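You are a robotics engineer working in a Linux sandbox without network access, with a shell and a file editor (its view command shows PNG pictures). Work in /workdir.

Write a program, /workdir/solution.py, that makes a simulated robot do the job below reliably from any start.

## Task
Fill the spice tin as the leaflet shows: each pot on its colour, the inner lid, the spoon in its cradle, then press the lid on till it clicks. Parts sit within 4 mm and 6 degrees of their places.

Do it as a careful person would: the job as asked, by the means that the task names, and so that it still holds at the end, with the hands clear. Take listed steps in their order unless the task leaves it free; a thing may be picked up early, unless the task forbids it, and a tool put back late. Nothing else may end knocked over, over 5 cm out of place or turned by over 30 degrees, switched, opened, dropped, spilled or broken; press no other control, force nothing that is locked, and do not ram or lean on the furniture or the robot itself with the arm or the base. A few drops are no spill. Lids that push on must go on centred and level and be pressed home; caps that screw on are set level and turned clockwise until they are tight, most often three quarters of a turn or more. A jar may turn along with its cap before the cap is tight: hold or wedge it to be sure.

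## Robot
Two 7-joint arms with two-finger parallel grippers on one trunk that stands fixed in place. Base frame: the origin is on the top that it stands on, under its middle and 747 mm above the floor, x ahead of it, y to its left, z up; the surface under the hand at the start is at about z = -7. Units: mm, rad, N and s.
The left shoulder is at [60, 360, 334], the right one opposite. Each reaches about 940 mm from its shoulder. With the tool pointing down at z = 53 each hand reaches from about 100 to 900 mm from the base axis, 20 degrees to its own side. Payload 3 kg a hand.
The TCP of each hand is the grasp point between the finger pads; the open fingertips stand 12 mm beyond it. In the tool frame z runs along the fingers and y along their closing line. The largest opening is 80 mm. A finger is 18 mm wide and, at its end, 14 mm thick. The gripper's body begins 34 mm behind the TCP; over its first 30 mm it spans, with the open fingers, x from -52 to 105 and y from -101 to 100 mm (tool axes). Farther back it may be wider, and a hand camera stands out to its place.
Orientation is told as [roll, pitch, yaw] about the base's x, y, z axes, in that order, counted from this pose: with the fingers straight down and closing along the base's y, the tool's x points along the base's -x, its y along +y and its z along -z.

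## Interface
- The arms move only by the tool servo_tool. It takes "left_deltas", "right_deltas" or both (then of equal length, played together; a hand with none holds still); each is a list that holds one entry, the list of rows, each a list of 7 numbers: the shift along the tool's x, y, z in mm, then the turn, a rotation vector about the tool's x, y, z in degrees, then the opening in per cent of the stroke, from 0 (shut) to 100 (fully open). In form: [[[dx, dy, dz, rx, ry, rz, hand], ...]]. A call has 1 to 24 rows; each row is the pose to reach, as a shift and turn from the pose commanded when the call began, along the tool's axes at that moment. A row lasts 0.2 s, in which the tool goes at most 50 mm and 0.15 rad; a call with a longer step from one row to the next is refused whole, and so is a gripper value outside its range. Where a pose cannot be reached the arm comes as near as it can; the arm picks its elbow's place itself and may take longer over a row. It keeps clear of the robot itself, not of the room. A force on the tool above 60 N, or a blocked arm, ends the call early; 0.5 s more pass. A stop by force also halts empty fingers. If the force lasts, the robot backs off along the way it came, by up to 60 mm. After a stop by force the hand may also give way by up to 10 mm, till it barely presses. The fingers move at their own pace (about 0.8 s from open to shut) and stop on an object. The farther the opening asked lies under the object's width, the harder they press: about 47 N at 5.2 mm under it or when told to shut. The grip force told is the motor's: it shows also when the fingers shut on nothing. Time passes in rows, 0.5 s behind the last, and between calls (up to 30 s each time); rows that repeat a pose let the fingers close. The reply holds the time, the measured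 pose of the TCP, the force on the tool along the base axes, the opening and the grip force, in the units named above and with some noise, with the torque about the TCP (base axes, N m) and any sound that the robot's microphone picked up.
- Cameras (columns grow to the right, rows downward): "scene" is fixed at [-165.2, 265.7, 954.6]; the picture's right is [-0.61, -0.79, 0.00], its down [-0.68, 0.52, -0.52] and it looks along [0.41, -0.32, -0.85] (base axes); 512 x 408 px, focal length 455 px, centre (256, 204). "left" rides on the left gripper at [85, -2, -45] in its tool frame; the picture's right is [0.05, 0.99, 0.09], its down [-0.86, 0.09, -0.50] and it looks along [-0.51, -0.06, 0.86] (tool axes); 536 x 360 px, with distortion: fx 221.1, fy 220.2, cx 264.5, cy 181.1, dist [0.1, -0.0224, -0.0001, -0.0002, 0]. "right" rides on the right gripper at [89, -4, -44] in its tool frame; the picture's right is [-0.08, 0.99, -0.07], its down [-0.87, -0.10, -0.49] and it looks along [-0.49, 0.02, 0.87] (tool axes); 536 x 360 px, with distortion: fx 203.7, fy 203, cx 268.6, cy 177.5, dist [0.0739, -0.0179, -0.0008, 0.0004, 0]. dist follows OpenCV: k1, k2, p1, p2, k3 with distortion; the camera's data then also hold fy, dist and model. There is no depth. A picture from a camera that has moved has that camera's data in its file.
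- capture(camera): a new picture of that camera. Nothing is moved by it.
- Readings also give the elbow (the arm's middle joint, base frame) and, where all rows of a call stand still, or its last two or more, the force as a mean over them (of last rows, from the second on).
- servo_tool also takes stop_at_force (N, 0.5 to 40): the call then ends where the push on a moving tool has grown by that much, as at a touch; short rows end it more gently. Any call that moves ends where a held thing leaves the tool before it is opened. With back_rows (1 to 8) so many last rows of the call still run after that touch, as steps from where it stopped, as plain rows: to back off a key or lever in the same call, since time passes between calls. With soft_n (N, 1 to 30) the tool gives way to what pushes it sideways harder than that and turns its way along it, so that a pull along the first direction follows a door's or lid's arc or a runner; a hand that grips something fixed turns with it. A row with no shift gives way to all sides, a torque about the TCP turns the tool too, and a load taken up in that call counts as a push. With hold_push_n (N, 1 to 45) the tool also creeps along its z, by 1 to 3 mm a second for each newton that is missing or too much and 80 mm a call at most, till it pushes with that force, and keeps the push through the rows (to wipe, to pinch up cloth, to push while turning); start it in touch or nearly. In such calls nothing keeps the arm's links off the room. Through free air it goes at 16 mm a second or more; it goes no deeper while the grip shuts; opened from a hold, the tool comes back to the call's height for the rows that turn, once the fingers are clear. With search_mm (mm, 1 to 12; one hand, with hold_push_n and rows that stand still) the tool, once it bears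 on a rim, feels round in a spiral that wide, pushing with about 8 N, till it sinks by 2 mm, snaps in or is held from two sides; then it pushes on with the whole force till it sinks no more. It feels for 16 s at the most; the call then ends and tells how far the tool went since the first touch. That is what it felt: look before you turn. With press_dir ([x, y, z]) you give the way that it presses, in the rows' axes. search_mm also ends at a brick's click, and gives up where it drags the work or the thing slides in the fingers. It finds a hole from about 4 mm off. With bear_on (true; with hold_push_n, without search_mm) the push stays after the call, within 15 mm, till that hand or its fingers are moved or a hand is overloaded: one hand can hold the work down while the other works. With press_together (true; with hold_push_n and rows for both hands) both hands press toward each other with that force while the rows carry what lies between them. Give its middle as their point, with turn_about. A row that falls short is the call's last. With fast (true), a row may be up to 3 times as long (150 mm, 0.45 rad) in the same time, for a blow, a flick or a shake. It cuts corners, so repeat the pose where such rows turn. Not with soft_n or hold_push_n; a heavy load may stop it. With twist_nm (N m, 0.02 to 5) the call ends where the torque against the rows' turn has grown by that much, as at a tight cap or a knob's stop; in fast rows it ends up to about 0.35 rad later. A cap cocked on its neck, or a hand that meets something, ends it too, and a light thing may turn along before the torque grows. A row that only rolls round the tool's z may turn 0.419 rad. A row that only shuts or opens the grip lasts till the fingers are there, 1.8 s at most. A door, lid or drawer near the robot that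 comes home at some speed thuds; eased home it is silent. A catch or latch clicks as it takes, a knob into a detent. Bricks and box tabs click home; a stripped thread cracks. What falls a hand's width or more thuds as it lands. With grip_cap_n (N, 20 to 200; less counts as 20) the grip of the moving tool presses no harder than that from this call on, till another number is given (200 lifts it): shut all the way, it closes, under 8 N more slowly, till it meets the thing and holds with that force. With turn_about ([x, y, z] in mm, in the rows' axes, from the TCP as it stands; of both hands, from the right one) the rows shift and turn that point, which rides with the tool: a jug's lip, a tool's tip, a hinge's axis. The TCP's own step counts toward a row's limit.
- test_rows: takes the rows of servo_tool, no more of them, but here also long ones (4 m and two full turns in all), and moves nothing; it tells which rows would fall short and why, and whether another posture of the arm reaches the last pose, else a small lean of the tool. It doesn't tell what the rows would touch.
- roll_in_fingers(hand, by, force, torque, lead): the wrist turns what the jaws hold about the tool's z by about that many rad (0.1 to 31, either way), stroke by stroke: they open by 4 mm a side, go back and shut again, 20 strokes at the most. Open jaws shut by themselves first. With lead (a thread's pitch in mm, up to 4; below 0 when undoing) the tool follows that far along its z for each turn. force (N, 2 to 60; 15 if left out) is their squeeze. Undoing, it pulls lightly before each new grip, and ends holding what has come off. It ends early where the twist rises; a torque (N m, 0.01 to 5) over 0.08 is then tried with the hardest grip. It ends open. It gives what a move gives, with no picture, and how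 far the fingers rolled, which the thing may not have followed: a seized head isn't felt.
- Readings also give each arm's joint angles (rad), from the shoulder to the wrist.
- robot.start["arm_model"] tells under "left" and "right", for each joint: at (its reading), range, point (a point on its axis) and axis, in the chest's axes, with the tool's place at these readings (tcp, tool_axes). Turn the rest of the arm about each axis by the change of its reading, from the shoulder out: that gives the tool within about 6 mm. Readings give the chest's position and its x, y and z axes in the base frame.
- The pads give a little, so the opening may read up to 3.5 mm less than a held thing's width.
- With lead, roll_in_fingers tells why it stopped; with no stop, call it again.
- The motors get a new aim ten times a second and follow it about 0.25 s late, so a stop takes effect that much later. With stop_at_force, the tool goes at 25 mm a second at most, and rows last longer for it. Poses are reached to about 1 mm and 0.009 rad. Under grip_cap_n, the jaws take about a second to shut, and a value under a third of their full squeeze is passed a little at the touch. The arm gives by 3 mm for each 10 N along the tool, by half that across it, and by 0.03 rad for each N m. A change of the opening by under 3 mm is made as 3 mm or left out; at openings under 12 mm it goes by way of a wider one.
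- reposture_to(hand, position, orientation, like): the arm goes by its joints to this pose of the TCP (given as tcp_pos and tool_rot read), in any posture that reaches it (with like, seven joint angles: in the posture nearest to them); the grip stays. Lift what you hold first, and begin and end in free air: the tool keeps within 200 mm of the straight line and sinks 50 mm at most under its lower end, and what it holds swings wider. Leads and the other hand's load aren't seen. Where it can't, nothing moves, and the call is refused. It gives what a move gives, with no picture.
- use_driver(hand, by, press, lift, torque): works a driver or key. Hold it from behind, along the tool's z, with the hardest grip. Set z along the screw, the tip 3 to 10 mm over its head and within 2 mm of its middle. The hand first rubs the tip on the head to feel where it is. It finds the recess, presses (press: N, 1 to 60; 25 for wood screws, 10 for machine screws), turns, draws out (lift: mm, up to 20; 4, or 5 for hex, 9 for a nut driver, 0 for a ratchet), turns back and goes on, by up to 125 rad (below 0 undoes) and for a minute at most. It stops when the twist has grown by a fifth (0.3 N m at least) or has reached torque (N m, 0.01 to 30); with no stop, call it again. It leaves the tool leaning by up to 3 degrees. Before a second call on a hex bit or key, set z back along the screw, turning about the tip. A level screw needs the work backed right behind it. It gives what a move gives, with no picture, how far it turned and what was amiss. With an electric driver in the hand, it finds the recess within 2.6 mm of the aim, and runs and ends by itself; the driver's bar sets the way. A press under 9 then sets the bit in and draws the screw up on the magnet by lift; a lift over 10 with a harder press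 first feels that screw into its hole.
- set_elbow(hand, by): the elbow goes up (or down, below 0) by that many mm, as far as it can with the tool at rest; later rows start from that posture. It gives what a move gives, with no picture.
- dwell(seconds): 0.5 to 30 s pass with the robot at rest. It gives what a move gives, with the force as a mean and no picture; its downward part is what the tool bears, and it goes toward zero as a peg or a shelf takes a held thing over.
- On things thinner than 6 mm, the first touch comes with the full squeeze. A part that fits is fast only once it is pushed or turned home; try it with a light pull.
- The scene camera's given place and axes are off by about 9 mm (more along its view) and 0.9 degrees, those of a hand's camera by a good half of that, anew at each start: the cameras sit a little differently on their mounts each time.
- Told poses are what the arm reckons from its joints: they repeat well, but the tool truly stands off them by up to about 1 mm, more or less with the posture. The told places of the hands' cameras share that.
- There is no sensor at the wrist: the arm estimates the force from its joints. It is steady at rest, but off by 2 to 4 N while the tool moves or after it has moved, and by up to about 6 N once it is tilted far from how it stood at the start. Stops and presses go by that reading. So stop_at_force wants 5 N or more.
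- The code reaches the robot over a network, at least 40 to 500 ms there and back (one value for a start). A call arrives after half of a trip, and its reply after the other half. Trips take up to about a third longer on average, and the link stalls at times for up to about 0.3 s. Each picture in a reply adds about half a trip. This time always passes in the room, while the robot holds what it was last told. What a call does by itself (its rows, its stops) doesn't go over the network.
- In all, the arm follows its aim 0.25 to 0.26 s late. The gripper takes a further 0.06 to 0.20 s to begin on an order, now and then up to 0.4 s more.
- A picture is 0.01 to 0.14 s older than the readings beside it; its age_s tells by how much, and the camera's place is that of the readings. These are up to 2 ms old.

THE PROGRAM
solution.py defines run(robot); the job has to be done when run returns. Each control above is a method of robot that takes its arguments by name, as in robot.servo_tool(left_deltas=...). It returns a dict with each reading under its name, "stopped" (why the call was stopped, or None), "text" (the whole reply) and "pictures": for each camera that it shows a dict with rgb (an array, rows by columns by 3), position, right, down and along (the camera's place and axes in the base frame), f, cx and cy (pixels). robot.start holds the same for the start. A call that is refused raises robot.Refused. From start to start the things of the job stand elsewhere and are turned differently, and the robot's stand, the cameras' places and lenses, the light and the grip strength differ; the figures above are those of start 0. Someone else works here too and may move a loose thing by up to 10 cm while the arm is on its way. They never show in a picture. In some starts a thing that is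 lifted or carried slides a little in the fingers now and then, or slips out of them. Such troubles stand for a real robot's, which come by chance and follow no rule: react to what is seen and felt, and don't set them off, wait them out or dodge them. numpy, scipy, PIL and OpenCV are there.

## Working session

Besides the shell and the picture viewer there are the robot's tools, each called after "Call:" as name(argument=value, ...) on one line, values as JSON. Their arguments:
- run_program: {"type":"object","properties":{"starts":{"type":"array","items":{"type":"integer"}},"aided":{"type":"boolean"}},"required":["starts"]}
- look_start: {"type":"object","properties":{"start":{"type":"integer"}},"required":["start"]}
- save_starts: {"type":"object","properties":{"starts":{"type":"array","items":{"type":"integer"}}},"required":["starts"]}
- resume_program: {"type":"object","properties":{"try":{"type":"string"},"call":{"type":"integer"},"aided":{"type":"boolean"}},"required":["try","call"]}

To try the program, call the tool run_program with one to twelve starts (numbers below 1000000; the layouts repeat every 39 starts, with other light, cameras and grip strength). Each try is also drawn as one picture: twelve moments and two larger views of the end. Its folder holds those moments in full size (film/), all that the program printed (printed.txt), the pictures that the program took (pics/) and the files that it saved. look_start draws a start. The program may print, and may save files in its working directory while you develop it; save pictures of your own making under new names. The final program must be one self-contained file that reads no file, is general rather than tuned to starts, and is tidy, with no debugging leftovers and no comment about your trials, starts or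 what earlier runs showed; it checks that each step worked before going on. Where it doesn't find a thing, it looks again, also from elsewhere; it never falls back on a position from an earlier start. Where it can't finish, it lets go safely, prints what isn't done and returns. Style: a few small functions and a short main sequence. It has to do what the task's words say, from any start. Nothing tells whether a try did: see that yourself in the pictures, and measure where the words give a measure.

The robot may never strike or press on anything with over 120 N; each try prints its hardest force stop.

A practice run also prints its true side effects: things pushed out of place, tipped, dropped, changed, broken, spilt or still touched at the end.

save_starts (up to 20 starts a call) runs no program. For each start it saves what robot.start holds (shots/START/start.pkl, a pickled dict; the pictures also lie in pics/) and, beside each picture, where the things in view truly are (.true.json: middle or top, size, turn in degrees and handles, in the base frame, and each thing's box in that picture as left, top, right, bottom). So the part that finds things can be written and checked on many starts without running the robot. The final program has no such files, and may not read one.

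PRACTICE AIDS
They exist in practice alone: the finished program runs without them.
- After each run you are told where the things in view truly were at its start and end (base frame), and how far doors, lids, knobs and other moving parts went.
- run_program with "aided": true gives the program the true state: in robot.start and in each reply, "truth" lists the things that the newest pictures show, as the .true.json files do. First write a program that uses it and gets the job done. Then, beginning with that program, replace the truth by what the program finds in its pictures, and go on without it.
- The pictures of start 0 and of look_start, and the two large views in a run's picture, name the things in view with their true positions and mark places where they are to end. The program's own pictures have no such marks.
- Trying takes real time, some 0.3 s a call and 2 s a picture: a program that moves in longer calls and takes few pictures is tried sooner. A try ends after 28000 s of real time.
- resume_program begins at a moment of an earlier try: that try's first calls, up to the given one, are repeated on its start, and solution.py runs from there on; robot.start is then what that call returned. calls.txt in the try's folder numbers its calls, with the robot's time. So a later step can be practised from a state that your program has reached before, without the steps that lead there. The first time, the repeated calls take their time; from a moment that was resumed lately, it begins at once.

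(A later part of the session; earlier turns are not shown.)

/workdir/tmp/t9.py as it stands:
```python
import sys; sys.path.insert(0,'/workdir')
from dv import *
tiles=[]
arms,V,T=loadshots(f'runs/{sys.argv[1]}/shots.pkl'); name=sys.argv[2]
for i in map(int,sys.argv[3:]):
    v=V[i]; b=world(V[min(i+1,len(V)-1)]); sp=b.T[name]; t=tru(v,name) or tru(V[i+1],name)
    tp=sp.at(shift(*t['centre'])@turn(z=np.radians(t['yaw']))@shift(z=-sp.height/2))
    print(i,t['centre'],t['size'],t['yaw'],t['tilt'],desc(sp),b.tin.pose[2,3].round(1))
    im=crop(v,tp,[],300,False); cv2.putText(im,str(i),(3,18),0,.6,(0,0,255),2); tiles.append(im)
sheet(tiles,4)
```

```bash
cd /workdir && ./lg.py 015 | cut -c1-900
```

```text
== 015_start27
 ~ ~ ~ s1.049/sc0.81 ~ t1 ~ ~ s1.053/sc0.78
74 purple: L l/[351.8 the/left {#18 purple LOST sc0.06 mm-1.00 e60.6 dt0} {#19 purple LOST sc0.26 mm-1.00 e60.6 dt0} <132.5 SEEK #21 True purple pot c[352.3 687.7 34.1] yaw0.0 tilt0.0 ERR [-0.7 -0.3 0.1] ttilt 0 (1.0s)> L dz0.4 =0.9/0.0
163 red: L dz0.2 =0.9/0.0
193 yellow: L dz0.8 =0.6/0.0
225 orange: L dz0.5 =0.4/0.0
258 green: L dz0.0 {#46 green ok sc0.64 mm0.50 e0.9 dt0} =0.3/0.0
290 blue: left STOPOVER [323.4 108.6 6. ] dz0.7 R ~ ~ t17 dz1.1 =0.6/0.0
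373 black: L t1 ~ ~ dz0.8 {#61 black LOST sc0.45 mm-1.00 e1.1 dt0} {#61 black LOST sc0.44 mm-1.00 e1.1 dt0} {#62 black LOST sc0.45 mm-1.00 e1.1 dt0} <425.9 SEEK #64 True black pot c[249.3 460.8 38.5] yaw0.0 tilt0.0 ERR [-0.7 -1.2 -0.5] ttilt 0 (7.0s)> =1.4/0.0 =0.7/0.0 =0.7/0.0 =1.5/0.0 =1.5/0.0 =1.2/0.0 =1.2/0.0 =0.7/0.0 =0.7/0.0 {#65 green LOST sc0.48 mm-1.00 e1.1 dt0}
437 green: {#67 green ok sc0.51 mm0.24 e0.9 dt0} =0.4/0.0 =0.4/0.0 =0.7/0.0 =0.7/0.0 =1.7/0.0 =1.7/0.0
440 inner: L {#69 inner ok sc0.71 mm0.13 e2.2 dt1} dz-0.1 =1.5/0.4
481 spoon: R ~ ~ dz3.2 =0.7/0.0 =1.9/0.0 =1.9/0.0 =1.4/0.3 =1.4/0.3
523 lid: R r/[234.8 the/right r/[236.7 the/right r/[237.9 the/right the/right the/right the/right the/right the/right the/right the/right the/lid the/right the/right END 544.0 cpu 48.2
== 015_start35
 ~ ~ ~ s0.955/sc0.78 ~ t1 ~ ~ s0.950/sc0.85
78 purple: L dz2.0 =0.6/0.0
135 red: left STOPOVER [229.6 588.2 9. ] dz3.9 {#24 red ok sc0.78 mm0.08 e0.8 dt4} L dz0.2 =0.7/0.0
202 yellow: L dz0.5 =0.4/0.0
234 orange: L dz0.2 =0.4/0.0
267 green: L dz-0.1 {#44 green ok sc0.54 mm0.29 e0.9 dt0} =0.8/0.0
304 blue: L dz0.8 =0.3/0.0
338 black: L dz0.8 =0.4/0.0 {#55 purple ok sc0.67 mm0.16 e1.6 dt5} =1.4/4.6 =1.4/4.6 =0.2/0.0 =0.2/0.0 =0.3/0.0 =0.3/0.0 =0.3/0.0 =0.3/0.0 {#55 green ok sc0.64 mm0.10 e1.3 dt3} =1.7/3.3 =1.7/3.3 =0.4/0.0 =0.4/0.0 =0.1/0.0 =0.1/0.0
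376 inner: R ~ ~ dz0.6 =0.8/1.0
422 spoon: right STOPOVER [402.1 31.9 9. ] {#62 spoon ok sc0.66 mm0.10 e1.7 dt3} dz1.6 R {#67 spoon ok sc0.75 mm0.15 e4.3 dt3} {#68 spoon ok sc0.75 mm0.16 e4.3 dt0} !!494.1 TROUBLE the right arm stopped: out of reach!! {#71 spoon ok sc0.69 mm0.13 e2.3 dt0} - R t1 ~ t1 !!524.8 TROUBLE the right arm can't move the spoon!! {#74 spoon ok sc0.64 mm0.20 e2.4 dt0} L ~ ~ {#75 spoon ok sc0.72 mm0.16 e6.6 dt4} {#76 spoon ok sc0.65 mm0.18 e6.6 dt0} !!553.4 TROUBLE the fingers met something at the spoon!! {#78 spoon ok sc0.69 mm0.21 e6.7 dt0} - L {#80 spoon ok sc0.77 mm0.17 e6.7 dt0} {#81 spoon ok sc0.74 mm0.19 e5.1 dt3} !!582.3 TROUBLE the fingers met something at the spoon!! {#83 spoon ok sc0.65 mm0.17 e5.1 dt0} - L {#85 spoon ok sc0.74 mm0.20 e5.2 dt0} {#86 spoon ok sc0.77 mm0.23 e5.1 dt4} !!610.7 TROUBLE the fingers met something at the spoon!! {#88 spoon ok sc0.68 mm0.18 e5.2 dt0} - L {#90 spoo
668 lid: L dz1.0 (heard: snap) =1.4/0.0 =1.6/0.0 =1.6/0.0 END 711.6 cpu 62.9
== 015_start4
 ~ ~ ~ s1.084/sc0.86 ~ ~ ~ s1.083/sc0.79
72 purple: L l/[319.1 the/left {#20 purple LOST sc0.23 mm-1.00 e95.0 dt90} {#21 purple LOST sc0.14 mm-1.00 e95.0 dt90} <128.4 SEEK #23 False purple pot c[319.3 -72.8 131. ] yaw-94.9 tilt0.3 ERR [12.3 83.2 95. ] ttilt 90 (10.0s)> ~ ~ <178.5 SEEK #34 False purple pot c[319.3 -72.8 131. ] yaw-94.9 tilt0.3 ERR [12.3 83.2 95. ] ttilt 90 (15.7s)> !!178.5 TROUBLE the purple pot is nowhere to be seen!! - {#37 purple LOST sc0.22 mm-1.00 e95.0 dt90} <209.2 SEEK #39 False purple pot c[319.3 -72.8 131. ] yaw-94.9 tilt0.3 ERR [12.3 83.2 95. ] ttilt 90 (9.0s)> ~ ~ ~ ~ <262.0 SEEK #50 False purple pot c[319.3 -72.8 131. ] yaw-94.9 tilt0.3 ERR [12.3 83.2 95. ] ttilt 90 (14.9s)> !!262.0 TROUBLE the purple pot is nowhere to be seen!! - {#53 purple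 LOST sc0.12 mm-1.00 e95.0 dt90} <292.0 SEEK #55 False purple pot c[319.3 -72.8 131. ] yaw-94.9 tilt0.3 ERR [12.3 83.2 95. ] ttilt 90 (9.9s)> ~ ~ ~ ~ <347.0 SEEK
```

```bash
cd /workdir && sed -n '/PUT lid/,$p' runs/015_start27/log.txt | cut -c1-260 | head -16; echo; sed -n '/PUT purple/,/SEEK/p' runs/015_start27/log.txt | cut -c1-300 | tail -16; echo; sed -n '/PUT purple/,/SEEK/p' runs/015_start4/log.txt | cut -c1-300 | tail -16; grep SEEK runs/015_start4/log.txt | tail -2; python3 tmp/t9.py 015_start4 "purple pot" 19 20 21 22 23 26 27 30
```

```text
 523.5 PUT lid
 523.5   seated? False [471.2   6. ] (0.0s)
 523.5   move right (0.1s)
 526.1      servo r [303.2 354.1 224.9] rot [ 0. -9. 88.] F [0.3 2.4 2. ] w 20.0 q [ 0.7  0.8  0.7  1.4 -0.6  1.  -0. ] 
 526.1   track #80 ok sc0.74 mm0.00 tin c[306.4 428.7  44.9] yaw-90.5 tilt0.0 ERR [-0.6 -0.3 -0.1] dyaw 0.5 ttilt 0 (0.2s)
 531.5      servo r [234.8 -29.3 156.8] rot [ -6. -18. 151.] F [1.2 0.9 1.9] w 47.8 q [-1.   0.6  1.7  2.8 -0.6  0.5 -1.3] the right forearm leant on something, up to 40 N | stops so far: 1 | stopped in row 13 (right hand): the arm was blocked (forearm on some
 531.5 TROUBLE the right arm stopped: stopped in row 13 (right hand): the arm was blocked (forearm on something outside); the commanded pose is now the measured one
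 533.5      servo r [236.7 -31.1 165.7] rot [ -6. -18. 151.] F [-0.1  0.7  2.1] w 47.8 q [-1.   0.6  1.8  2.8 -0.5  0.5 -1.4] the right forearm leant on something, up to 51 N | stops so far: 2 | stopped in row 2 (right hand): the arm was blocked (forearm on so
 533.5 TROUBLE the right arm stopped: stopped in row 2 (right hand): the arm was blocked (forearm on something outside); the commanded pose is now the measured one
 534.6      servo r [237.9 -32.7 174.7] rot [ -6. -17. 151.] F [ 0.5 -0.1  1.8] w 47.8 q [-1.1  0.6  1.9  2.8 -0.5  0.5 -1.4] the right forearm leant on something, up to 44 N | stops so far: 3 | stopped in row 2 (right hand): the arm was blocked (forearm on so
 534.6 TROUBLE the right arm stopped: stopped in row 2 (right hand): the arm was blocked (forearm on something outside); the commanded pose is now the measured one
 535.6      servo r [236.7 -32.6 175.5] rot [ -6. -17. 152.] F [1.4 0.3 1.4] w 47.8 q [-1.1  0.6  1.9  2.8 -0.5  0.5 -1.4] the right forearm leant on something, up to 54 N | hardest press of base, trunk or arm so far: 49 N | stops so far: 4 | stopped in row 2 
 535.6 TROUBLE the right arm stopped: stopped in row 2 (right hand): the arm was blocked (forearm on something outside); the commanded pose is now the measured one
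 536.6      servo r [235.8 -32.4 176. ] rot [ -6. -17. 152.] F [1.2 0.2 2.1] w 47.8 q [-1.1  0.6  1.9  2.8 -0.5  0.5 -1.4] the right forearm leant on something, up to 56 N | hardest press of base, trunk or arm so far: 50 N | stops so far: 5 | stopped in row 2 
 536.6 TROUBLE the right arm stopped: stopped in row 2 (right hand): the arm was blocked (forearm on something outside); the commanded pose is now the measured one
 537.7      servo r [234.8 -32.1 177.2] rot [ -6. -17. 152.] F [0.7 1.4 1.4] w 47.8 q [-1.1  0.6  1.9  2.8 -0.5  0.5 -1.4] the right forearm leant on something, up to 51 N | hardest press of base, trunk or arm so far: 50 N | stops so far: 6 | stopped in row 2 

 108.8      servo l [355.7 688.6  90.5] rot [ 0. 10. 15.] F [ 0.   0.  -0.3] w 32.8 q [-0.3  0.3 -0.5  2.5  0.1  0.6 -0.6] 
 108.8   track #16 ok sc0.84 mm0.14 purple pot c[351.1 686.9  33.9] yaw0.0 tilt0.0 ERR [-0.9 -0.1 -0.1] ttilt 0 (0.1s)
 112.7      servo l [351.5 687.8  58.6] rot [ 0. 10. 15.] F [0.6 1.  0.5] w 32.8 q [-0.3  0.3 -0.4  2.5  0.1  0.5 -0.6] 
 114.5      servo l [351.1 688.2  58.5] rot [ 0. 10. 15.] F [1.1 0.5 0.1] w 15.6 q [-0.3  0.3 -0.4  2.5  0.1  0.5 -0.6] 
 116.0      servo l [351.8 688.4 119.2] rot [ 0. 10. 15.] F [ 1.1 -0.3 -0.9] w 0.0 q [-0.3  0.2 -0.5  2.5 -0.   0.6 -0.5] stopped in row 4 (left hand): the held thing left the tool; the commanded pose is now the measured one
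 116.0 TROUBLE the left arm stopped: stopped in row 4 (left hand): the held thing left the tool; the commanded pose is now the measured one
 117.3      servo l [351.6 688.3 119.5] rot [ 0. 10. 15.] F [ 0.9 -0.1 -0.8] w 0.0 q [-0.3  0.2 -0.5  2.5 -0.   0.6 -0.5] 
 119.0      servo l [351.6 688.3 119.4] rot [ 0. 10. 15.] F [ 0.9 -0.1 -0.8] w 20.0 q [-0.3  0.2 -0.5  2.5 -0.   0.6 -0.5] 
 120.1      servo l [355.7 689.2 143.8] rot [ 0. 10. 15.] F [-0.1  0.3 -0.4] w 20.0 q [-0.3  0.1 -0.5  2.5 -0.1  0.7 -0.5] 
 121.4      servo l [355.7 689.1 154.9] rot [ 0. 10. 15.] F [ 0.1  0.4 -0.8] w 20.0 q [-0.3  0.1 -0.5  2.5 -0.1  0.7 -0.5] 
 121.4   track #18 LOST sc0.06 mm-1.00 purple pot c[351.6 688.4  94.6] yaw-90.1 tilt0.2 ERR [-1.4  0.4 60.6] ttilt 0 (0.1s)
 123.9      servo l [365.2 703.3 231.5] rot [ 0. 20. 48.] F [ 0.1 -0.1  0.7] w 20.0 q [-0.3  0.1 -0.6  2.2  0.   1.2 -0. ] 
 123.9   track #19 LOST sc0.26 mm-1.00 purple pot c[351.6 688.4  94.6] yaw-90.1 tilt0.2 ERR [-1.4  0.4 60.6] ttilt 0 (0.0s)
 127.6      servo l [351.3 699.8 279.8] rot [-0. 20. 93.] F [ 0.7  1.  -1. ] w 20.0 q [-0.3 -0.1 -0.6  2.3  0.2  1.2  0.6] 
 132.5      servo l [361.4 683.7 280.4] rot [  0.  20. -27.] F [-0.7  0.5  0. ] w 20.0 q [-0.2 -0.2 -0.5  2.4 -0.5  1.1 -0.9] 
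 132.5   SEEK #21 True purple pot c[352.3 687.7  34.1] yaw0.0 tilt0.0 ERR [-0.7 -0.3  0.1] ttilt 0 (1.0s)

 105.9   track #18 ok sc0.73 mm0.16 purple pot c[402.  202.3  31. ] yaw0.0 tilt0.0 ERR [1.  0.3 0. ] ttilt 0 (0.1s)
 108.6      servo l [402.5 203.2  54.8] rot [ -0.   0. -90.] F [ 0.5 -0.9  0.4] w 32.8 q [ 0.3  0.2  0.1  2.8 -0.2  0.2 -1. ] 
 110.0      servo l [402.4 203.1  54.8] rot [ -0.   0. -90.] F [ 0.3 -0.8  0.5] w 16.2 q [ 0.3  0.2  0.1  2.8 -0.2  0.2 -1. ] 
 111.8      servo l [401.9 202.8 154.9] rot [ -0.   0. -90.] F [-0.2 -1.3 -1.9] w 16.2 q [ 0.2 -0.2  0.2  2.8  0.1  0.5 -1.2] 
 114.7      servo l [319.1 -72.9 155.1] rot [  0.   0. -95.] F [-0.6 -0.5  0.6] w 0.0 q [ 0.5  0.2  0.5  2.4 -0.2  0.6 -0.5] stopped in row 12 (left hand): the held thing left the tool; the commanded pose is now the measured one
 114.7 TROUBLE the left arm stopped: stopped in row 12 (left hand): the held thing left the tool; the commanded pose is now the measured one
 115.8      servo l [319.2 -72.9 155.1] rot [  0.   0. -95.] F [-0.8 -0.5  0.6] w 0.0 q [ 0.5  0.2  0.5  2.4 -0.2  0.6 -0.5] 
 117.2      servo l [319.2 -72.8 155. ] rot [  0.   0. -95.] F [-0.9 -0.5  0.6] w 20.1 q [ 0.5  0.2  0.5  2.4 -0.2  0.6 -0.5] 
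 118.1      servo l [318.9 -72.8 180.3] rot [  0.   0. -95.] F [ 0.6 -1.   0.8] w 20.1 q [ 0.5  0.1  0.5  2.4 -0.1  0.7 -0.5] 
 119.0      servo l [318.8 -72.9 180. ] rot [  0.   0. -95.] F [ 0.1 -1.1  1. ] w 20.1 q [ 0.5  0.1  0.5  2.4 -0.1  0.7 -0.5] 
 119.0   track #20 LOST sc0.23 mm-1.00 purple pot c[319.3 -72.8 131. ] yaw-94.9 tilt0.3 ERR [12.3 83.2 95. ] ttilt 90 (0.1s)
 120.9      servo l [329.4 -89.6 227.5] rot [  0.  20. -59.] F [-0.2 -2.7  0.8] w 20.1 q [ 0.6  0.3  0.5  2.  -0.1  1.3  0.1] 
 120.9   track #21 LOST sc0.14 mm-1.00 purple pot c[319.3 -72.8 131. ] yaw-94.9 tilt0.3 ERR [12.3 83.2 95. ] ttilt 90 (0.0s)
 124.1      servo l [331.2 -76.  276.6] rot [ -0.  20. -14.] F [-2.  -1.1  1.6] w 20.1 q [0.6 0.1 0.4 2.  0.2 1.3 0.6] 
 128.4      servo l [310.7 -81.1 276.2] rot [   0.   20. -134.] F [-1.3 -2.6  1.4] w 20.1 q [ 0.6  0.   0.5  2.2 -0.4  1.1 -1. ] 
 128.4   SEEK #23 False purple pot c[319.3 -72.8 131. ] yaw-94.9 tilt0.3 ERR [12.3 83.2 95. ] ttilt 90 (10.0s)
 347.0   SEEK #66 False purple pot c[319.3 -72.8 131. ] yaw-94.9 tilt0.3 ERR [12.3 83.2 95. ] ttilt 90 (16.9s)
 379.0   SEEK #71 True purple pot c[312.1 -97.6   0.4] yaw0.0 tilt0.3 ERR [  5.1  58.4 -35.6] ttilt 90 (9.3s)
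19 [307.0, -156.0, 36.0] [59.0, 59.0, 57.0] 18.0 90 purple p c[319.3 -72.8 131. ] foot102.5 yaw-94.9 tilt0.3 2.3
20 [307.0, -156.0, 36.0] [59.0, 59.0, 57.0] 18.0 90 purple p c[319.3 -72.8 131. ] foot102.5 yaw-94.9 tilt0.3 2.3
21 [307.0, -156.0, 36.0] [59.0, 59.0, 57.0] 18.0 90 purple p c[319.3 -72.8 131. ] foot102.5 yaw-94.9 tilt0.3 2.3
22 [307.0, -156.0, 36.0] [59.0, 59.0, 57.0] 18.0 90 purple p c[319.3 -72.8 131. ] foot102.5 yaw-94.9 tilt0.3 2.3
23 [307.0, -156.0, 36.0] [59.0, 59.0, 57.0] 18.0 90 purple p c[319.3 -72.8 131. ] foot102.5 yaw-94.9 tilt0.3 2.3
26 [307.0, -156.0, 36.0] [59.0, 59.0, 57.0] 18.0 90 purple p c[319.3 -72.8 131. ] foot102.5 yaw-94.9 tilt0.3 2.3
27 [307.0, -156.0, 36.0] [59.0, 59.0, 57.0] 18.0 90 purple p c[319.3 -72.8 131. ] foot102.5 yaw-94.9 tilt0.3 2.3
30 [307.0, -156.0, 36.0] [59.0, 59.0, 57.0] 18.0 90 purple p c[319.3 -72.8 131. ] foot102.5 yaw-94.9 tilt0.3 2.3
```

View /workdir/tmp/a.png

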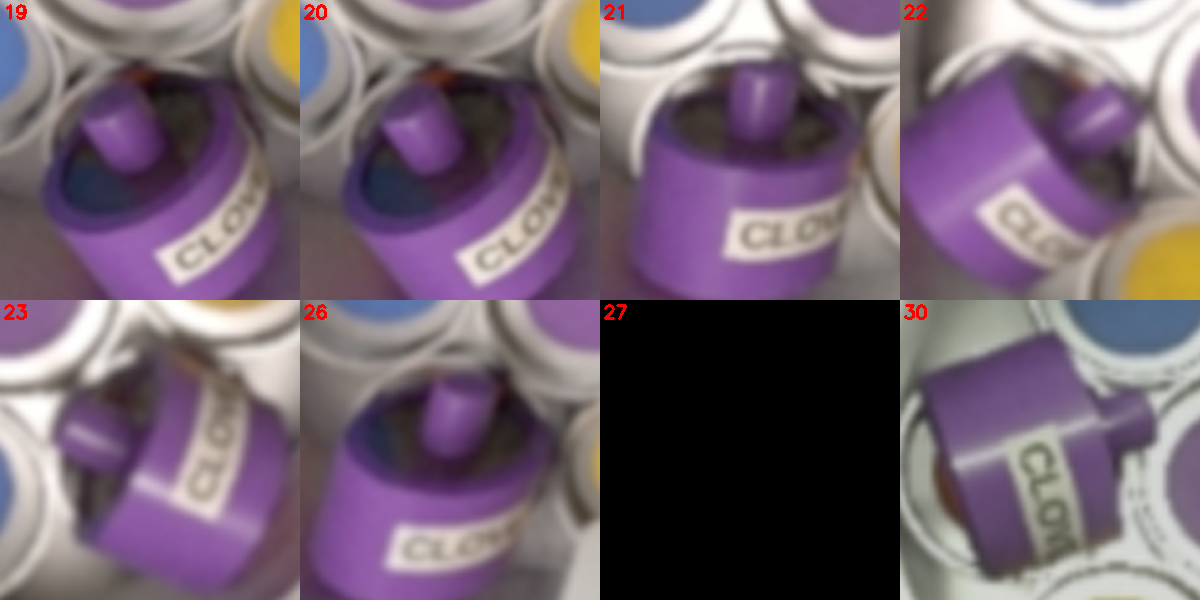

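```bash
cd /workdir && sed -n '/PUT spoon/,/PUT lid/p' runs/015_start35/log.txt | grep "track\|TROUBLE\|test\|out of reach\|lower" | grep -v " tin c" | cut -c1-250; python3 tmp/t9.py 015_start27 "black pot" 60 61 62 65; cp tmp/a.png tmp/b.png; python3 tmp/t9.py 015_start35 spoon 65 66 67 68 75 76 80 81; python3 -c "
import cv2,numpy as np
cv2.imwrite('tmp/a.png',np.vstack([cv2.imread('tmp/a.png'),cv2.imread('tmp/b.png')]))"
```

```text
 431.5   track #62 ok sc0.66 mm0.10 spoon c[216.7 151.7  17.4] yaw104.5 tilt3.2 ERR [-0.3  1.7 -1.6] dyaw 0.5 ttilt 0 (0.0s)
 438.7   track #63 ok sc0.71 mm0.14 spoon c[217.  150.6  20.3] yaw104.4 tilt2.5 ERR [-0.   0.6  1.3] dyaw 0.4 ttilt 0 (0.1s)
 449.0   track held #64 ok sc0.70 mm0.00 spoon c[402.4  32.9 133.5] yaw91.4 tilt0.0 ERR [ 0.4 -0.1  0.5] dyaw 0.4 ttilt 3 (0.0s)
 458.0   lower ok dz 1.6 (0.0s)
 462.9   track #66 ok sc0.65 mm0.14 spoon c[402.7  32.6  12.8] yaw91.7 tilt0.0 ERR [ 0.7  1.6 -0.2] dyaw -0.3 ttilt 0 (0.1s)
 465.9   track #67 ok sc0.75 mm0.15 spoon c[402.6  32.2   8.7] yaw92.5 tilt3.4 ERR [ 0.6  1.2 -4.3] dyaw 0.5 ttilt 0 (0.0s)
 473.6   track #68 ok sc0.75 mm0.16 spoon c[402.7  32.2   8.7] yaw92.4 tilt0.0 ERR [ 0.7  1.2 -4.3] dyaw 0.4 ttilt 0 (0.1s)
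 488.8   track held #69 ok sc0.62 mm0.00 spoon c[249.7 350.6 131.4] yaw-87.9 tilt0.0 ERR [ 1.7  0.6 -1.6] dyaw 1.1 ttilt 1 (0.0s)
 494.1      servo r [250.7 316.8 104. ] rot [  0.  30. -90.] F [ 0.4 -0.9  0.6] w 9.9 q [ 0.9  0.7  0.4  1.9 -0.4  0.1 -3.2] right hand out of reach, approached as far as the arm can: row 4 (row 4: the arm would meet the robot's body; short by 4.0 mm
 494.1 TROUBLE the right arm stopped: out of reach
 515.4   track #71 ok sc0.69 mm0.13 spoon c[401.8  31.8  10.7] yaw92.7 tilt0.0 ERR [-1.2  0.8 -2.3] dyaw 0.7 ttilt 0 (0.0s)
 518.7      test right hand would fall short: row 15 (row 15: the arm would meet the robot's body; short by 20.0 mm and 0.0 rad; no clear posture reaches the last pose from here; it does with the tool turned by [0.0, 
 524.8      test right hand would fall short: row 15 (row 15: the arm would meet the robot's body; short by 20.0 mm and 0.0 rad; no clear posture reaches the last pose from here; it does with the tool turned by [0.0, 
 524.8 TROUBLE the right arm can't move the spoon
 527.9   track #74 ok sc0.64 mm0.20 spoon c[402.4  33.   10.6] yaw92.7 tilt0.0 ERR [-0.6  2.  -2.4] dyaw 0.7 ttilt 0 (0.0s)
 542.4   track #75 ok sc0.72 mm0.16 spoon c[404.5  31.5   6.4] yaw92.3 tilt3.8 ERR [ 1.5  0.5 -6.6] dyaw 0.3 ttilt 0 (0.0s)
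 550.2   track #76 ok sc0.65 mm0.18 spoon c[403.9  29.9   6.4] yaw91.5 tilt0.0 ERR [ 0.9 -1.1 -6.6] dyaw -0.5 ttilt 0 (0.1s)
 553.4 TROUBLE the fingers met something at the spoon
 556.8   track #78 ok sc0.69 mm0.21 spoon c[404.5  31.1   6.3] yaw92.0 tilt0.0 ERR [ 1.5  0.1 -6.7] dyaw 0.0 ttilt 0 (0.0s)
 571.1   track #80 ok sc0.77 mm0.17 spoon c[404.8  31.7   6.3] yaw92.4 tilt0.0 ERR [ 1.8  0.7 -6.7] dyaw 0.4 ttilt 0 (0.0s)
 579.1   track #81 ok sc0.74 mm0.19 spoon c[404.4  30.6   7.9] yaw91.8 tilt3.2 ERR [ 1.4 -0.4 -5.1] dyaw -0.2 ttilt 0 (0.1s)
 582.3 TROUBLE the fingers met something at the spoon
 585.7   track #83 ok sc0.65 mm0.17 spoon c[404.7  31.1   7.9] yaw92.0 tilt0.0 ERR [ 1.7  0.1 -5.1] dyaw -0.0 ttilt 0 (0.0s)
 599.7   track #85 ok sc0.74 mm0.20 spoon c[404.5  31.6   7.8] yaw92.3 tilt0.0 ERR [ 1.5  0.6 -5.2] dyaw 0.3 ttilt 0 (0.0s)
 607.7   track #86 ok sc0.77 mm0.23 spoon c[404.   30.2   7.9] yaw91.8 tilt4.4 ERR [ 1.  -0.8 -5.1] dyaw -0.2 ttilt 0 (0.1s)
 610.7 TROUBLE the fingers met something at the spoon
 614.2   track #88 ok sc0.68 mm0.18 spoon c[404.4  31.    7.8] yaw92.1 tilt0.0 ERR [ 1.4  0.  -5.2] dyaw 0.1 ttilt 0 (0.0s)
 628.8   track #90 ok sc0.76 mm0.16 spoon c[404.6  31.6   7.8] yaw92.4 tilt0.0 ERR [ 1.6  0.6 -5.2] dyaw 0.4 ttilt 0 (0.0s)
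 636.8   track #91 ok sc0.78 mm0.21 spoon c[404.1  30.6   9.2] yaw92.1 tilt2.4 ERR [ 1.1 -0.4 -3.8] dyaw 0.1 ttilt 0 (0.1s)
 652.1   track held #92 ok sc0.65 mm0.00 spoon c[250.7 352.  127.8] yaw-89.3 tilt6.7 ERR [ 0.7  2.  -4.2] dyaw 1.7 ttilt 2 (0.0s)
 658.3   lower ok dz 2.9 (0.0s)
 662.7   track #94 ok sc0.55 mm0.22 spoon c[248.5 349.8  75.5] yaw-93.9 tilt0.0 ERR [-1.5  0.8  0.5] dyaw -1.9 ttilt 0 (0.1s)
 668.8   track #95 ok sc0.69 mm0.17 inner lid c[297.9 350.7  74.4] yaw-88.6 tilt0.0 ERR [-0.1  0.7 -0.6] dyaw 0.4 ttilt 0 (0.1s)
 668.8   track #95 ok sc0.55 mm0.17 spoon c[248.9 350.1  75.4] yaw-93.5 tilt0.0 ERR [-1.1  1.1  0.4] dyaw -1.5 ttilt 0 (0.0s)
60 [250.0, 462.0, 39.0] [58.0, 58.0, 56.0] 178.0 0 black po c[249.  460.9  37.9] foot10.2 yaw-90.2 tilt0.1 6.0
61 [250.0, 462.0, 39.0] [58.0, 58.0, 56.0] 178.0 0 black po c[249.  460.9  37.9] foot10.2 yaw-90.2 tilt0.1 6.0
62 [250.0, 462.0, 39.0] [58.0, 58.0, 56.0] 178.0 0 black po c[249.  460.9  37.9] foot10.2 yaw-90.2 tilt0.1 6.0
65 [250.0, 462.0, 39.0] [58.0, 58.0, 56.0] 178.0 0 black po c[249.3 460.8  38.5] foot10.8 yaw0.0 tilt0.0 6.0
65 [402.0, 31.0, 13.0] [83.0, 23.0, 8.0] 92.0 0 spoon c[402.8  31.6  12.8] foot9.0 yaw91.5 tilt0.1 9.0
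66 [402.0, 31.0, 13.0] [83.0, 23.0, 8.0] 92.0 0 spoon c[402.7  32.6  12.8] foot9.0 yaw91.7 tilt0.0 9.0
67 [402.0, 31.0, 13.0] [83.0, 23.0, 8.0] 92.0 0 spoon c[402.6  32.2   8.7] foot5.0 yaw92.5 tilt3.4 9.0
68 [402.0, 31.0, 13.0] [83.0, 23.0, 8.0] 92.0 0 spoon c[249.  349.  131.2] foot127.4 yaw-88.4 tilt0.3 9.0
75 [403.0, 31.0, 13.0] [83.0, 23.0, 8.0] 92.0 0 spoon c[404.5  31.5   6.4] foot2.6 yaw92.3 tilt3.8 9.0
76 [403.0, 31.0, 13.0] [83.0, 23.0, 8.0] 92.0 0 spoon c[403.9  29.9   6.4] foot2.6 yaw91.5 tilt0.0 9.0
80 [403.0, 31.0, 13.0] [83.0, 23.0, 8.0] 92.0 0 spoon c[404.8  31.7   6.3] foot2.5 yaw92.4 tilt0.0 9.0
81 [403.0, 31.0, 13.0] [83.0, 23.0, 8.0] 92.0 0 spoon c[404.4  30.6   7.9] foot4.1 yaw91.8 tilt3.2 9.0
```

View /workdir/tmp/a.png

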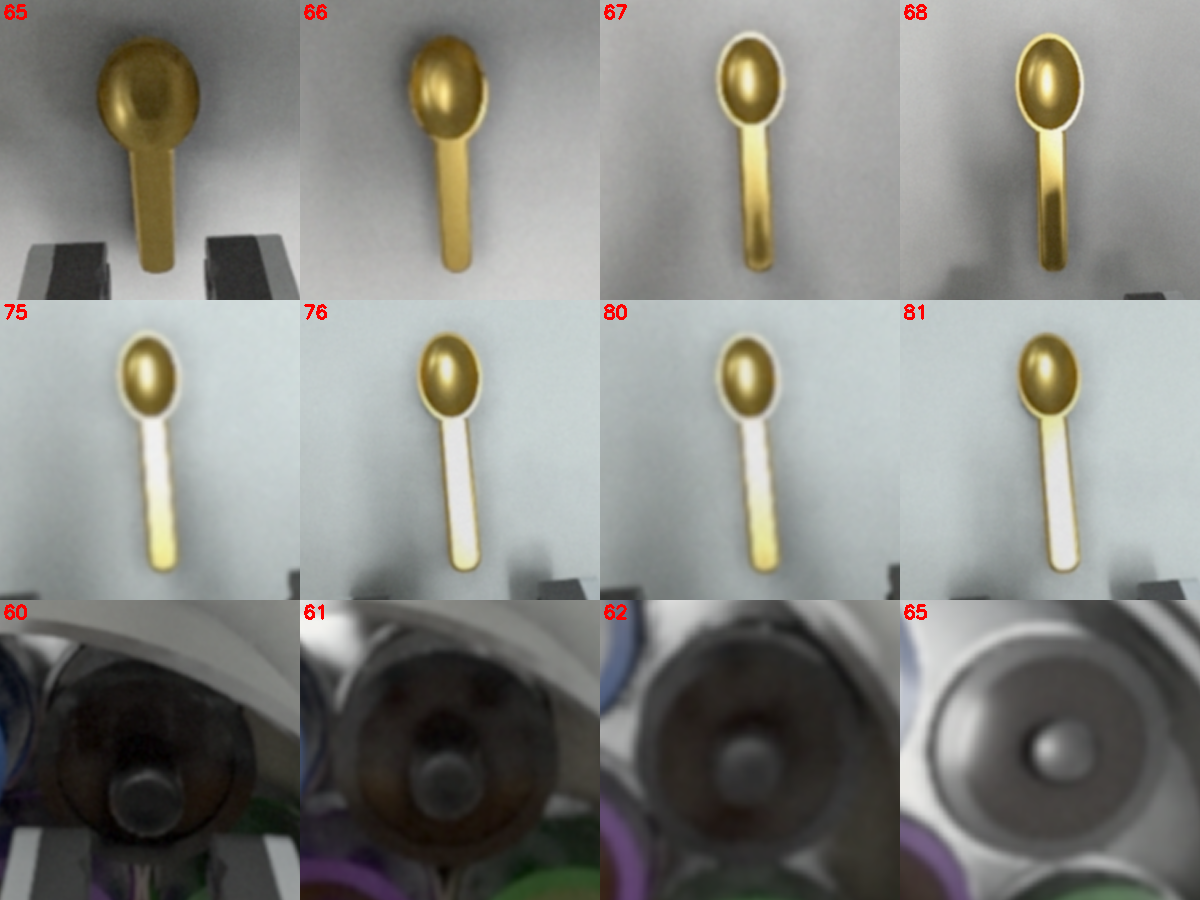

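```bash
cd /workdir && wc -l src/*.py && cat mk.sh && cat src/a_head.py src/b_parts.py
```

```text
   69 src/a_head.py
  159 src/b_parts.py
  306 src/c_see.py
  125 src/d_arm.py
  159 src/e_bench.py
   13 src/exp_common.py
   60 src/explore_arm.py
  105 src/f_find.py
  188 src/g_job.py
   67 src/z_tail.py
 1251 total
#!/bin/bash
cd /workdir; cat src/[a-h]_*.py > solution.py; [ "$1" = dev ] && cat src/z_tail.py >> solution.py; [ -n "$2" ] && cat $2 >> solution.py; python3 -m py_compile solution.py; wc -l solution.py
"""Fill the spice tin: seven pots, the inner lid, the spoon, then press the lid on.

Lengths are in mm. A pose is a 4 x 4 matrix in the base frame; a thing's own frame lies
in the middle of its foot, with z up. Things are found by matching their outlines to the
pictures of the hand cameras.
"""
import copy
import itertools
import re
from collections import namedtuple
from contextlib import suppress

import cv2
import numpy as np
from numpy.lib.stride_tricks import sliding_window_view
from numpy.linalg import inv, norm
from scipy.optimize import linear_sum_assignment
from scipy.spatial.transform import Rotation


# ---------------------------------------------------------------- poses

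def shift(x=0.0, y=0.0, z=0.0):
    pose = np.eye(4)
    pose[:3, 3] = x, y, z
    return pose


def turn(x=0.0, y=0.0, z=0.0):
    pose = np.eye(4)
    pose[:3, :3] = cv2.Rodrigues(np.array([x, y, z], float))[0]
    return pose


def grow(factor):
    return np.diag([factor, factor, factor, 1.0])


def apply(pose, points):
    return points @ pose[:3, :3].T + pose[:3, 3]


def raised(pose, height):
    """The pose, lifted to at least that height."""
    return shift(z=max(0.0, height - pose[2, 3])) @ pose


def heading(pose):
    """The turn about the vertical of a roughly upright frame."""
    return np.arctan2(pose[1, 0] - pose[0, 1], pose[0, 0] + pose[1, 1])


def wrap(angle):
    return (angle + np.pi) % (2 * np.pi) - np.pi


def around(count):
    return np.arange(count) * 2 * np.pi / count


def unit(vectors):
    return vectors / (norm(vectors, axis=-1, keepdims=True) + 1e-9)


def lattice(*axes):
    return np.array(list(itertools.product(*axes)), float)


DOWN = turn(y=np.pi)


# ---------------------------------------------------------------- the parts

def loop(half_x, half_y=None, x=0.0, y=0.0, corner=None):
    """Evenly spaced points, anticlockwise, on a circle, an oval or a rounded box."""
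    half = np.array([half_x, half_y or half_x], float)
    bend = half if corner is None else corner
    angle = (np.arange(73) + 0.5) * np.pi / 36
    rays = np.c_[np.cos(angle), np.sin(angle)]
    points = (x, y) + np.sign(rays) * (half - bend) + rays * bend
    run = np.r_[0, np.cumsum(norm(np.diff(points, axis=0), axis=1))]
    stops = np.linspace(0, run[-1], int(16 + run[-1] / 7), endpoint=False)
    return np.column_stack([np.interp(stops, run, column) for column in points.T])


def at_height(plan, z):
    return np.c_[plan, np.full(len(plan), z)]


def disc(radius, bottom, top):
    return 0, 0, 0, radius, bottom, top


# Sizes are those of a set with a 200 mm tin; the true scale is measured on the tin.
# walls: (loop, bottom, top); tubes: (x, y, inner radius, outer radius, bottom, top);
# skin: points that show the colour.
Shape = namedtuple("Shape", "walls tubes skin hold is_round")
# places: (x, angle askew) at which to grip; tips: the fingertips' height; width: that of the grip.
Hold = namedtuple("Hold", "places tips width")

WELLS = np.r_[[(0.0, 0.0)], 63.4 * np.c_[np.cos(around(6)), np.sin(around(6))]]
FLOOR, WELL_TOP, LEDGE, LID_SEAT, RIM = 4.0, 14.0, 60.0, 64.0, 74.0
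CRADLE = shift(0, -48, LEDGE + 6)
BOARD = 12.0

TIN = Shape(
    walls=[(loop(99.8), RIM, RIM), (loop(96.5), RIM, RIM), (loop(93), LEDGE, LEDGE)]
    + [(loop(21.5, x=x, y=y), 4.4, 4.4) for x, y in WELLS],
    tubes=[(0, 0, 96.5, 100, 0, RIM), (0, 0, 93, 100, 0, LEDGE), disc(93, -20, FLOOR)]
    + [(x, y, 29, 31.7, 0, WELL_TOP) for x, y in WELLS],
    skin=at_height(loop(12), 4.4), hold=None, is_round=False)
POT = Shape(
    walls=[(loop(27.4), 1.0, 36.1), (loop(27.5), 36.1, 36.1), (loop(22.3), 36.3, 36.3),
           (loop(7.8), 34.3, 52.2)],
    tubes=[disc(27.3, 0, 34), (0, 0, 22.3, 27.3, 0, 36), disc(7.8, 34, 52.7)],
    skin=np.vstack([at_height(loop(r), z) for r, z in ((27.5, 7), (27.5, 30), (25, 36), (8, 46))]),
    hold=Hold([(0, 0)], 37.5, 15.5), is_round=True)
INNER_LID = Shape(
    walls=[(loop(95.6), 2.2, 2.2), (loop(9), 3, 17.5), (loop(50, 17, y=-48, corner=11), 3, 9.5)],
    tubes=[disc(95.6, 0, 2.5), disc(9, 3, 18.3)]
    + [(x, -48, 0, 15, 3, 6) for x in (-33, -11, 11, 33)],
    skin=np.vstack([at_height(loop(5), 18.3), at_height(loop(40, 9, y=-48), 6)]),
    hold=Hold([(0, 0)], 4.5, 18), is_round=False)
SPOON = Shape(
    walls=[(loop(17, 12, x=-27), 7.7, 7.7), (loop(27.3, 5.5, x=16.7, corner=4), 1.5, 7)],
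    tubes=[(-27, 0, 0, 11, 0, 8)] + [(x, 0, 0, 4.5, 0, 8) for x in range(-11, 40, 10)],
    skin=np.vstack([at_height(loop(12, 7, x=-27), 8), at_height(loop(22, 2, x=17), 8)]),
    hold=Hold([(0, 0), (17, 0), (33, 0), (-27, 0), (15, 0.6), (15, -0.6)], 3.0, 24), is_round=False)
LID = Shape(
    walls=[(loop(103.8), 22, 22), (loop(104.4), 0, 21.2), (loop(15), 22.5, 42.5)],
    tubes=[disc(104.4, 0, 21.5), disc(15, 22, 44)],
    skin=np.vstack([at_height(loop(9), 44), at_height(loop(15.2), 34)]),
    hold=Hold([(0, 0)], 24.5, 30), is_round=True)

# Colours as red, green and blue shares of the white board's.
POT_COLOURS = {  # in the leaflet's order
    "purple": (0.54, 0.37, 0.66), "red": (0.74, 0.29, 0.28), "yellow": (0.94, 0.81, 0.27),
    "orange": (0.95, 0.53, 0.28), "green": (0.36, 0.57, 0.33), "blue": (0.33, 0.47, 0.79),
    "black": (0.29, 0.29, 0.29)}
BRASS, WALNUT = (0.74, 0.62, 0.29), (0.50, 0.38, 0.30)


class Thing:
    def __init__(self, name, shape, scale=1.0, pose=None, colour=None, seat=None):
        self.name, self.shape, self.scale, self.pose = name, shape, scale, pose
        self.colour, self.seat = colour, seat
        self.radius = scale * max(np.hypot(x, y) + r for x, y, _, r, _, _ in shape.tubes)
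        self.height = scale * max(tube[5] for tube in shape.tubes)

    def at(self, pose):
        twin = copy.copy(self)
        twin.pose = pose
        return twin

    @property
    def middle(self):
        return apply(self.pose, np.array([0, 0, self.height / 2]))

    @property
    def corners(self):
        return apply(self.frame, np.vstack([at_height(plan, z) for plan, *ends in self.shape.walls for z in ends]))

    @property
    def frame(self):
        return self.pose @ grow(self.scale)

    def hides(self, points, eye):
        """Which of the points lie behind this thing, seen from the eye."""
        points, eye = apply(inv(self.frame), points), apply(inv(self.frame), eye)
        x, y, inner, outer, bottom, top = np.array(self.shape.tubes).T[..., None]
        dx, dy, dz = (eye - points).T + 1e-9
        px, py = points[:, 0] - x, points[:, 1] - y
        ends = (np.array([bottom + 0.6, top - 0.6]) - points[:, 2]) / dz
        enter, leave = np.clip(np.sort(ends, axis=0), 0, 1)
        nearest = np.clip(-(px * dx + py * dy) / (dx * dx + dy * dy), enter, leave)
        first, middle, last = (np.hypot(px + t * dx, py + t * dy) for t in (enter, nearest, leave))
        crossed = (middle < outer - 0.6) & (np.maximum(first, last) > inner + 0.6)
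        return (crossed & (leave > enter)).any(axis=0)

    def distance(self, points):
        """How far the points are from this thing (below zero inside it)."""
        px, py, pz = np.moveaxis(apply(inv(self.frame), points), -1, 0)
        least = np.inf
        for x, y, inner, outer, bottom, top in self.shape.tubes:
            radius = np.sqrt((px - x) ** 2 + (py - y) ** 2)
            across = np.maximum(radius - outer, inner - radius)
            least = np.minimum(least, np.maximum(across, np.maximum(pz - top, bottom - pz)))
        return least * self.scale

    def offset(self, pose):
        """How far this thing is from that pose, in mm and in degrees."""
        step = inv(pose) @ self.pose
        cosine = step[2, 2] if self.shape.is_round else (np.trace(step[:3, :3]) - 1) / 2
        return norm(self.middle - self.at(pose).middle), np.degrees(np.arccos(np.clip(cosine, -1, 1)))


def silhouette(shape, eye):
    """Points on the outline of a shape as the eye sees it, and the outline's directions."""
    points, tangents = [], []
    for plan, bottom, top in shape.walls:
        along = at_height(unit(np.roll(plan, -1, axis=0) - np.roll(plan, 1, axis=0)), 0)
        facing = along[:, 1] * (eye[0] - plan[:, 0]) > along[:, 0] * (eye[1] - plan[:, 1])
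        for z, shown in ((top, facing != (eye[2] > top)), (bottom, facing != (eye[2] < bottom))):
            points.append(at_height(plan[shown], z))
            tangents.append(along[shown])
        flanks = plan[facing != np.roll(facing, 1)]
        for z in np.arange(bottom + 2, top - 1, 3.0):
            points.append(at_height(flanks, z))
            tangents.append(at_height(0 * flanks, 1))
    return np.vstack(points), np.vstack(tangents)


def restings(thing, levels, tilts=()):
    """The ways in which a thing may rest on those levels: upright, or at one of the tilts."""
    slants = [np.eye(4)] + [turn(tilt * np.cos(way), tilt * np.sin(way)) for tilt in tilts for way in around(8)]
    yaws = around(1 if thing.shape.is_round else 24)
    turned = [thing.at(slant @ turn(z=yaw)) for slant in slants for yaw in yaws]
    return [one.at(shift(z=level - one.corners[:, 2].min()) @ one.pose) for one in turned for level in levels]


def joined(tin, contents):
    """The tin and the parts in it as one thing."""
    walls, tubes = list(TIN.walls), list(TIN.tubes)
    for part in contents:
        (x, y, _), z = apply(inv(tin.frame), part.middle), part.seat[2, 3]
        walls += [(plan + (x, y), bottom + z, top + z) for plan, bottom, top in part.shape.walls]
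        tubes += [np.add(tube, (x, y, 0, 0, z, z)) for tube in part.shape.tubes]
    return Thing(tin.name, TIN._replace(walls=walls, tubes=tubes), tin.scale, tin.pose)
```

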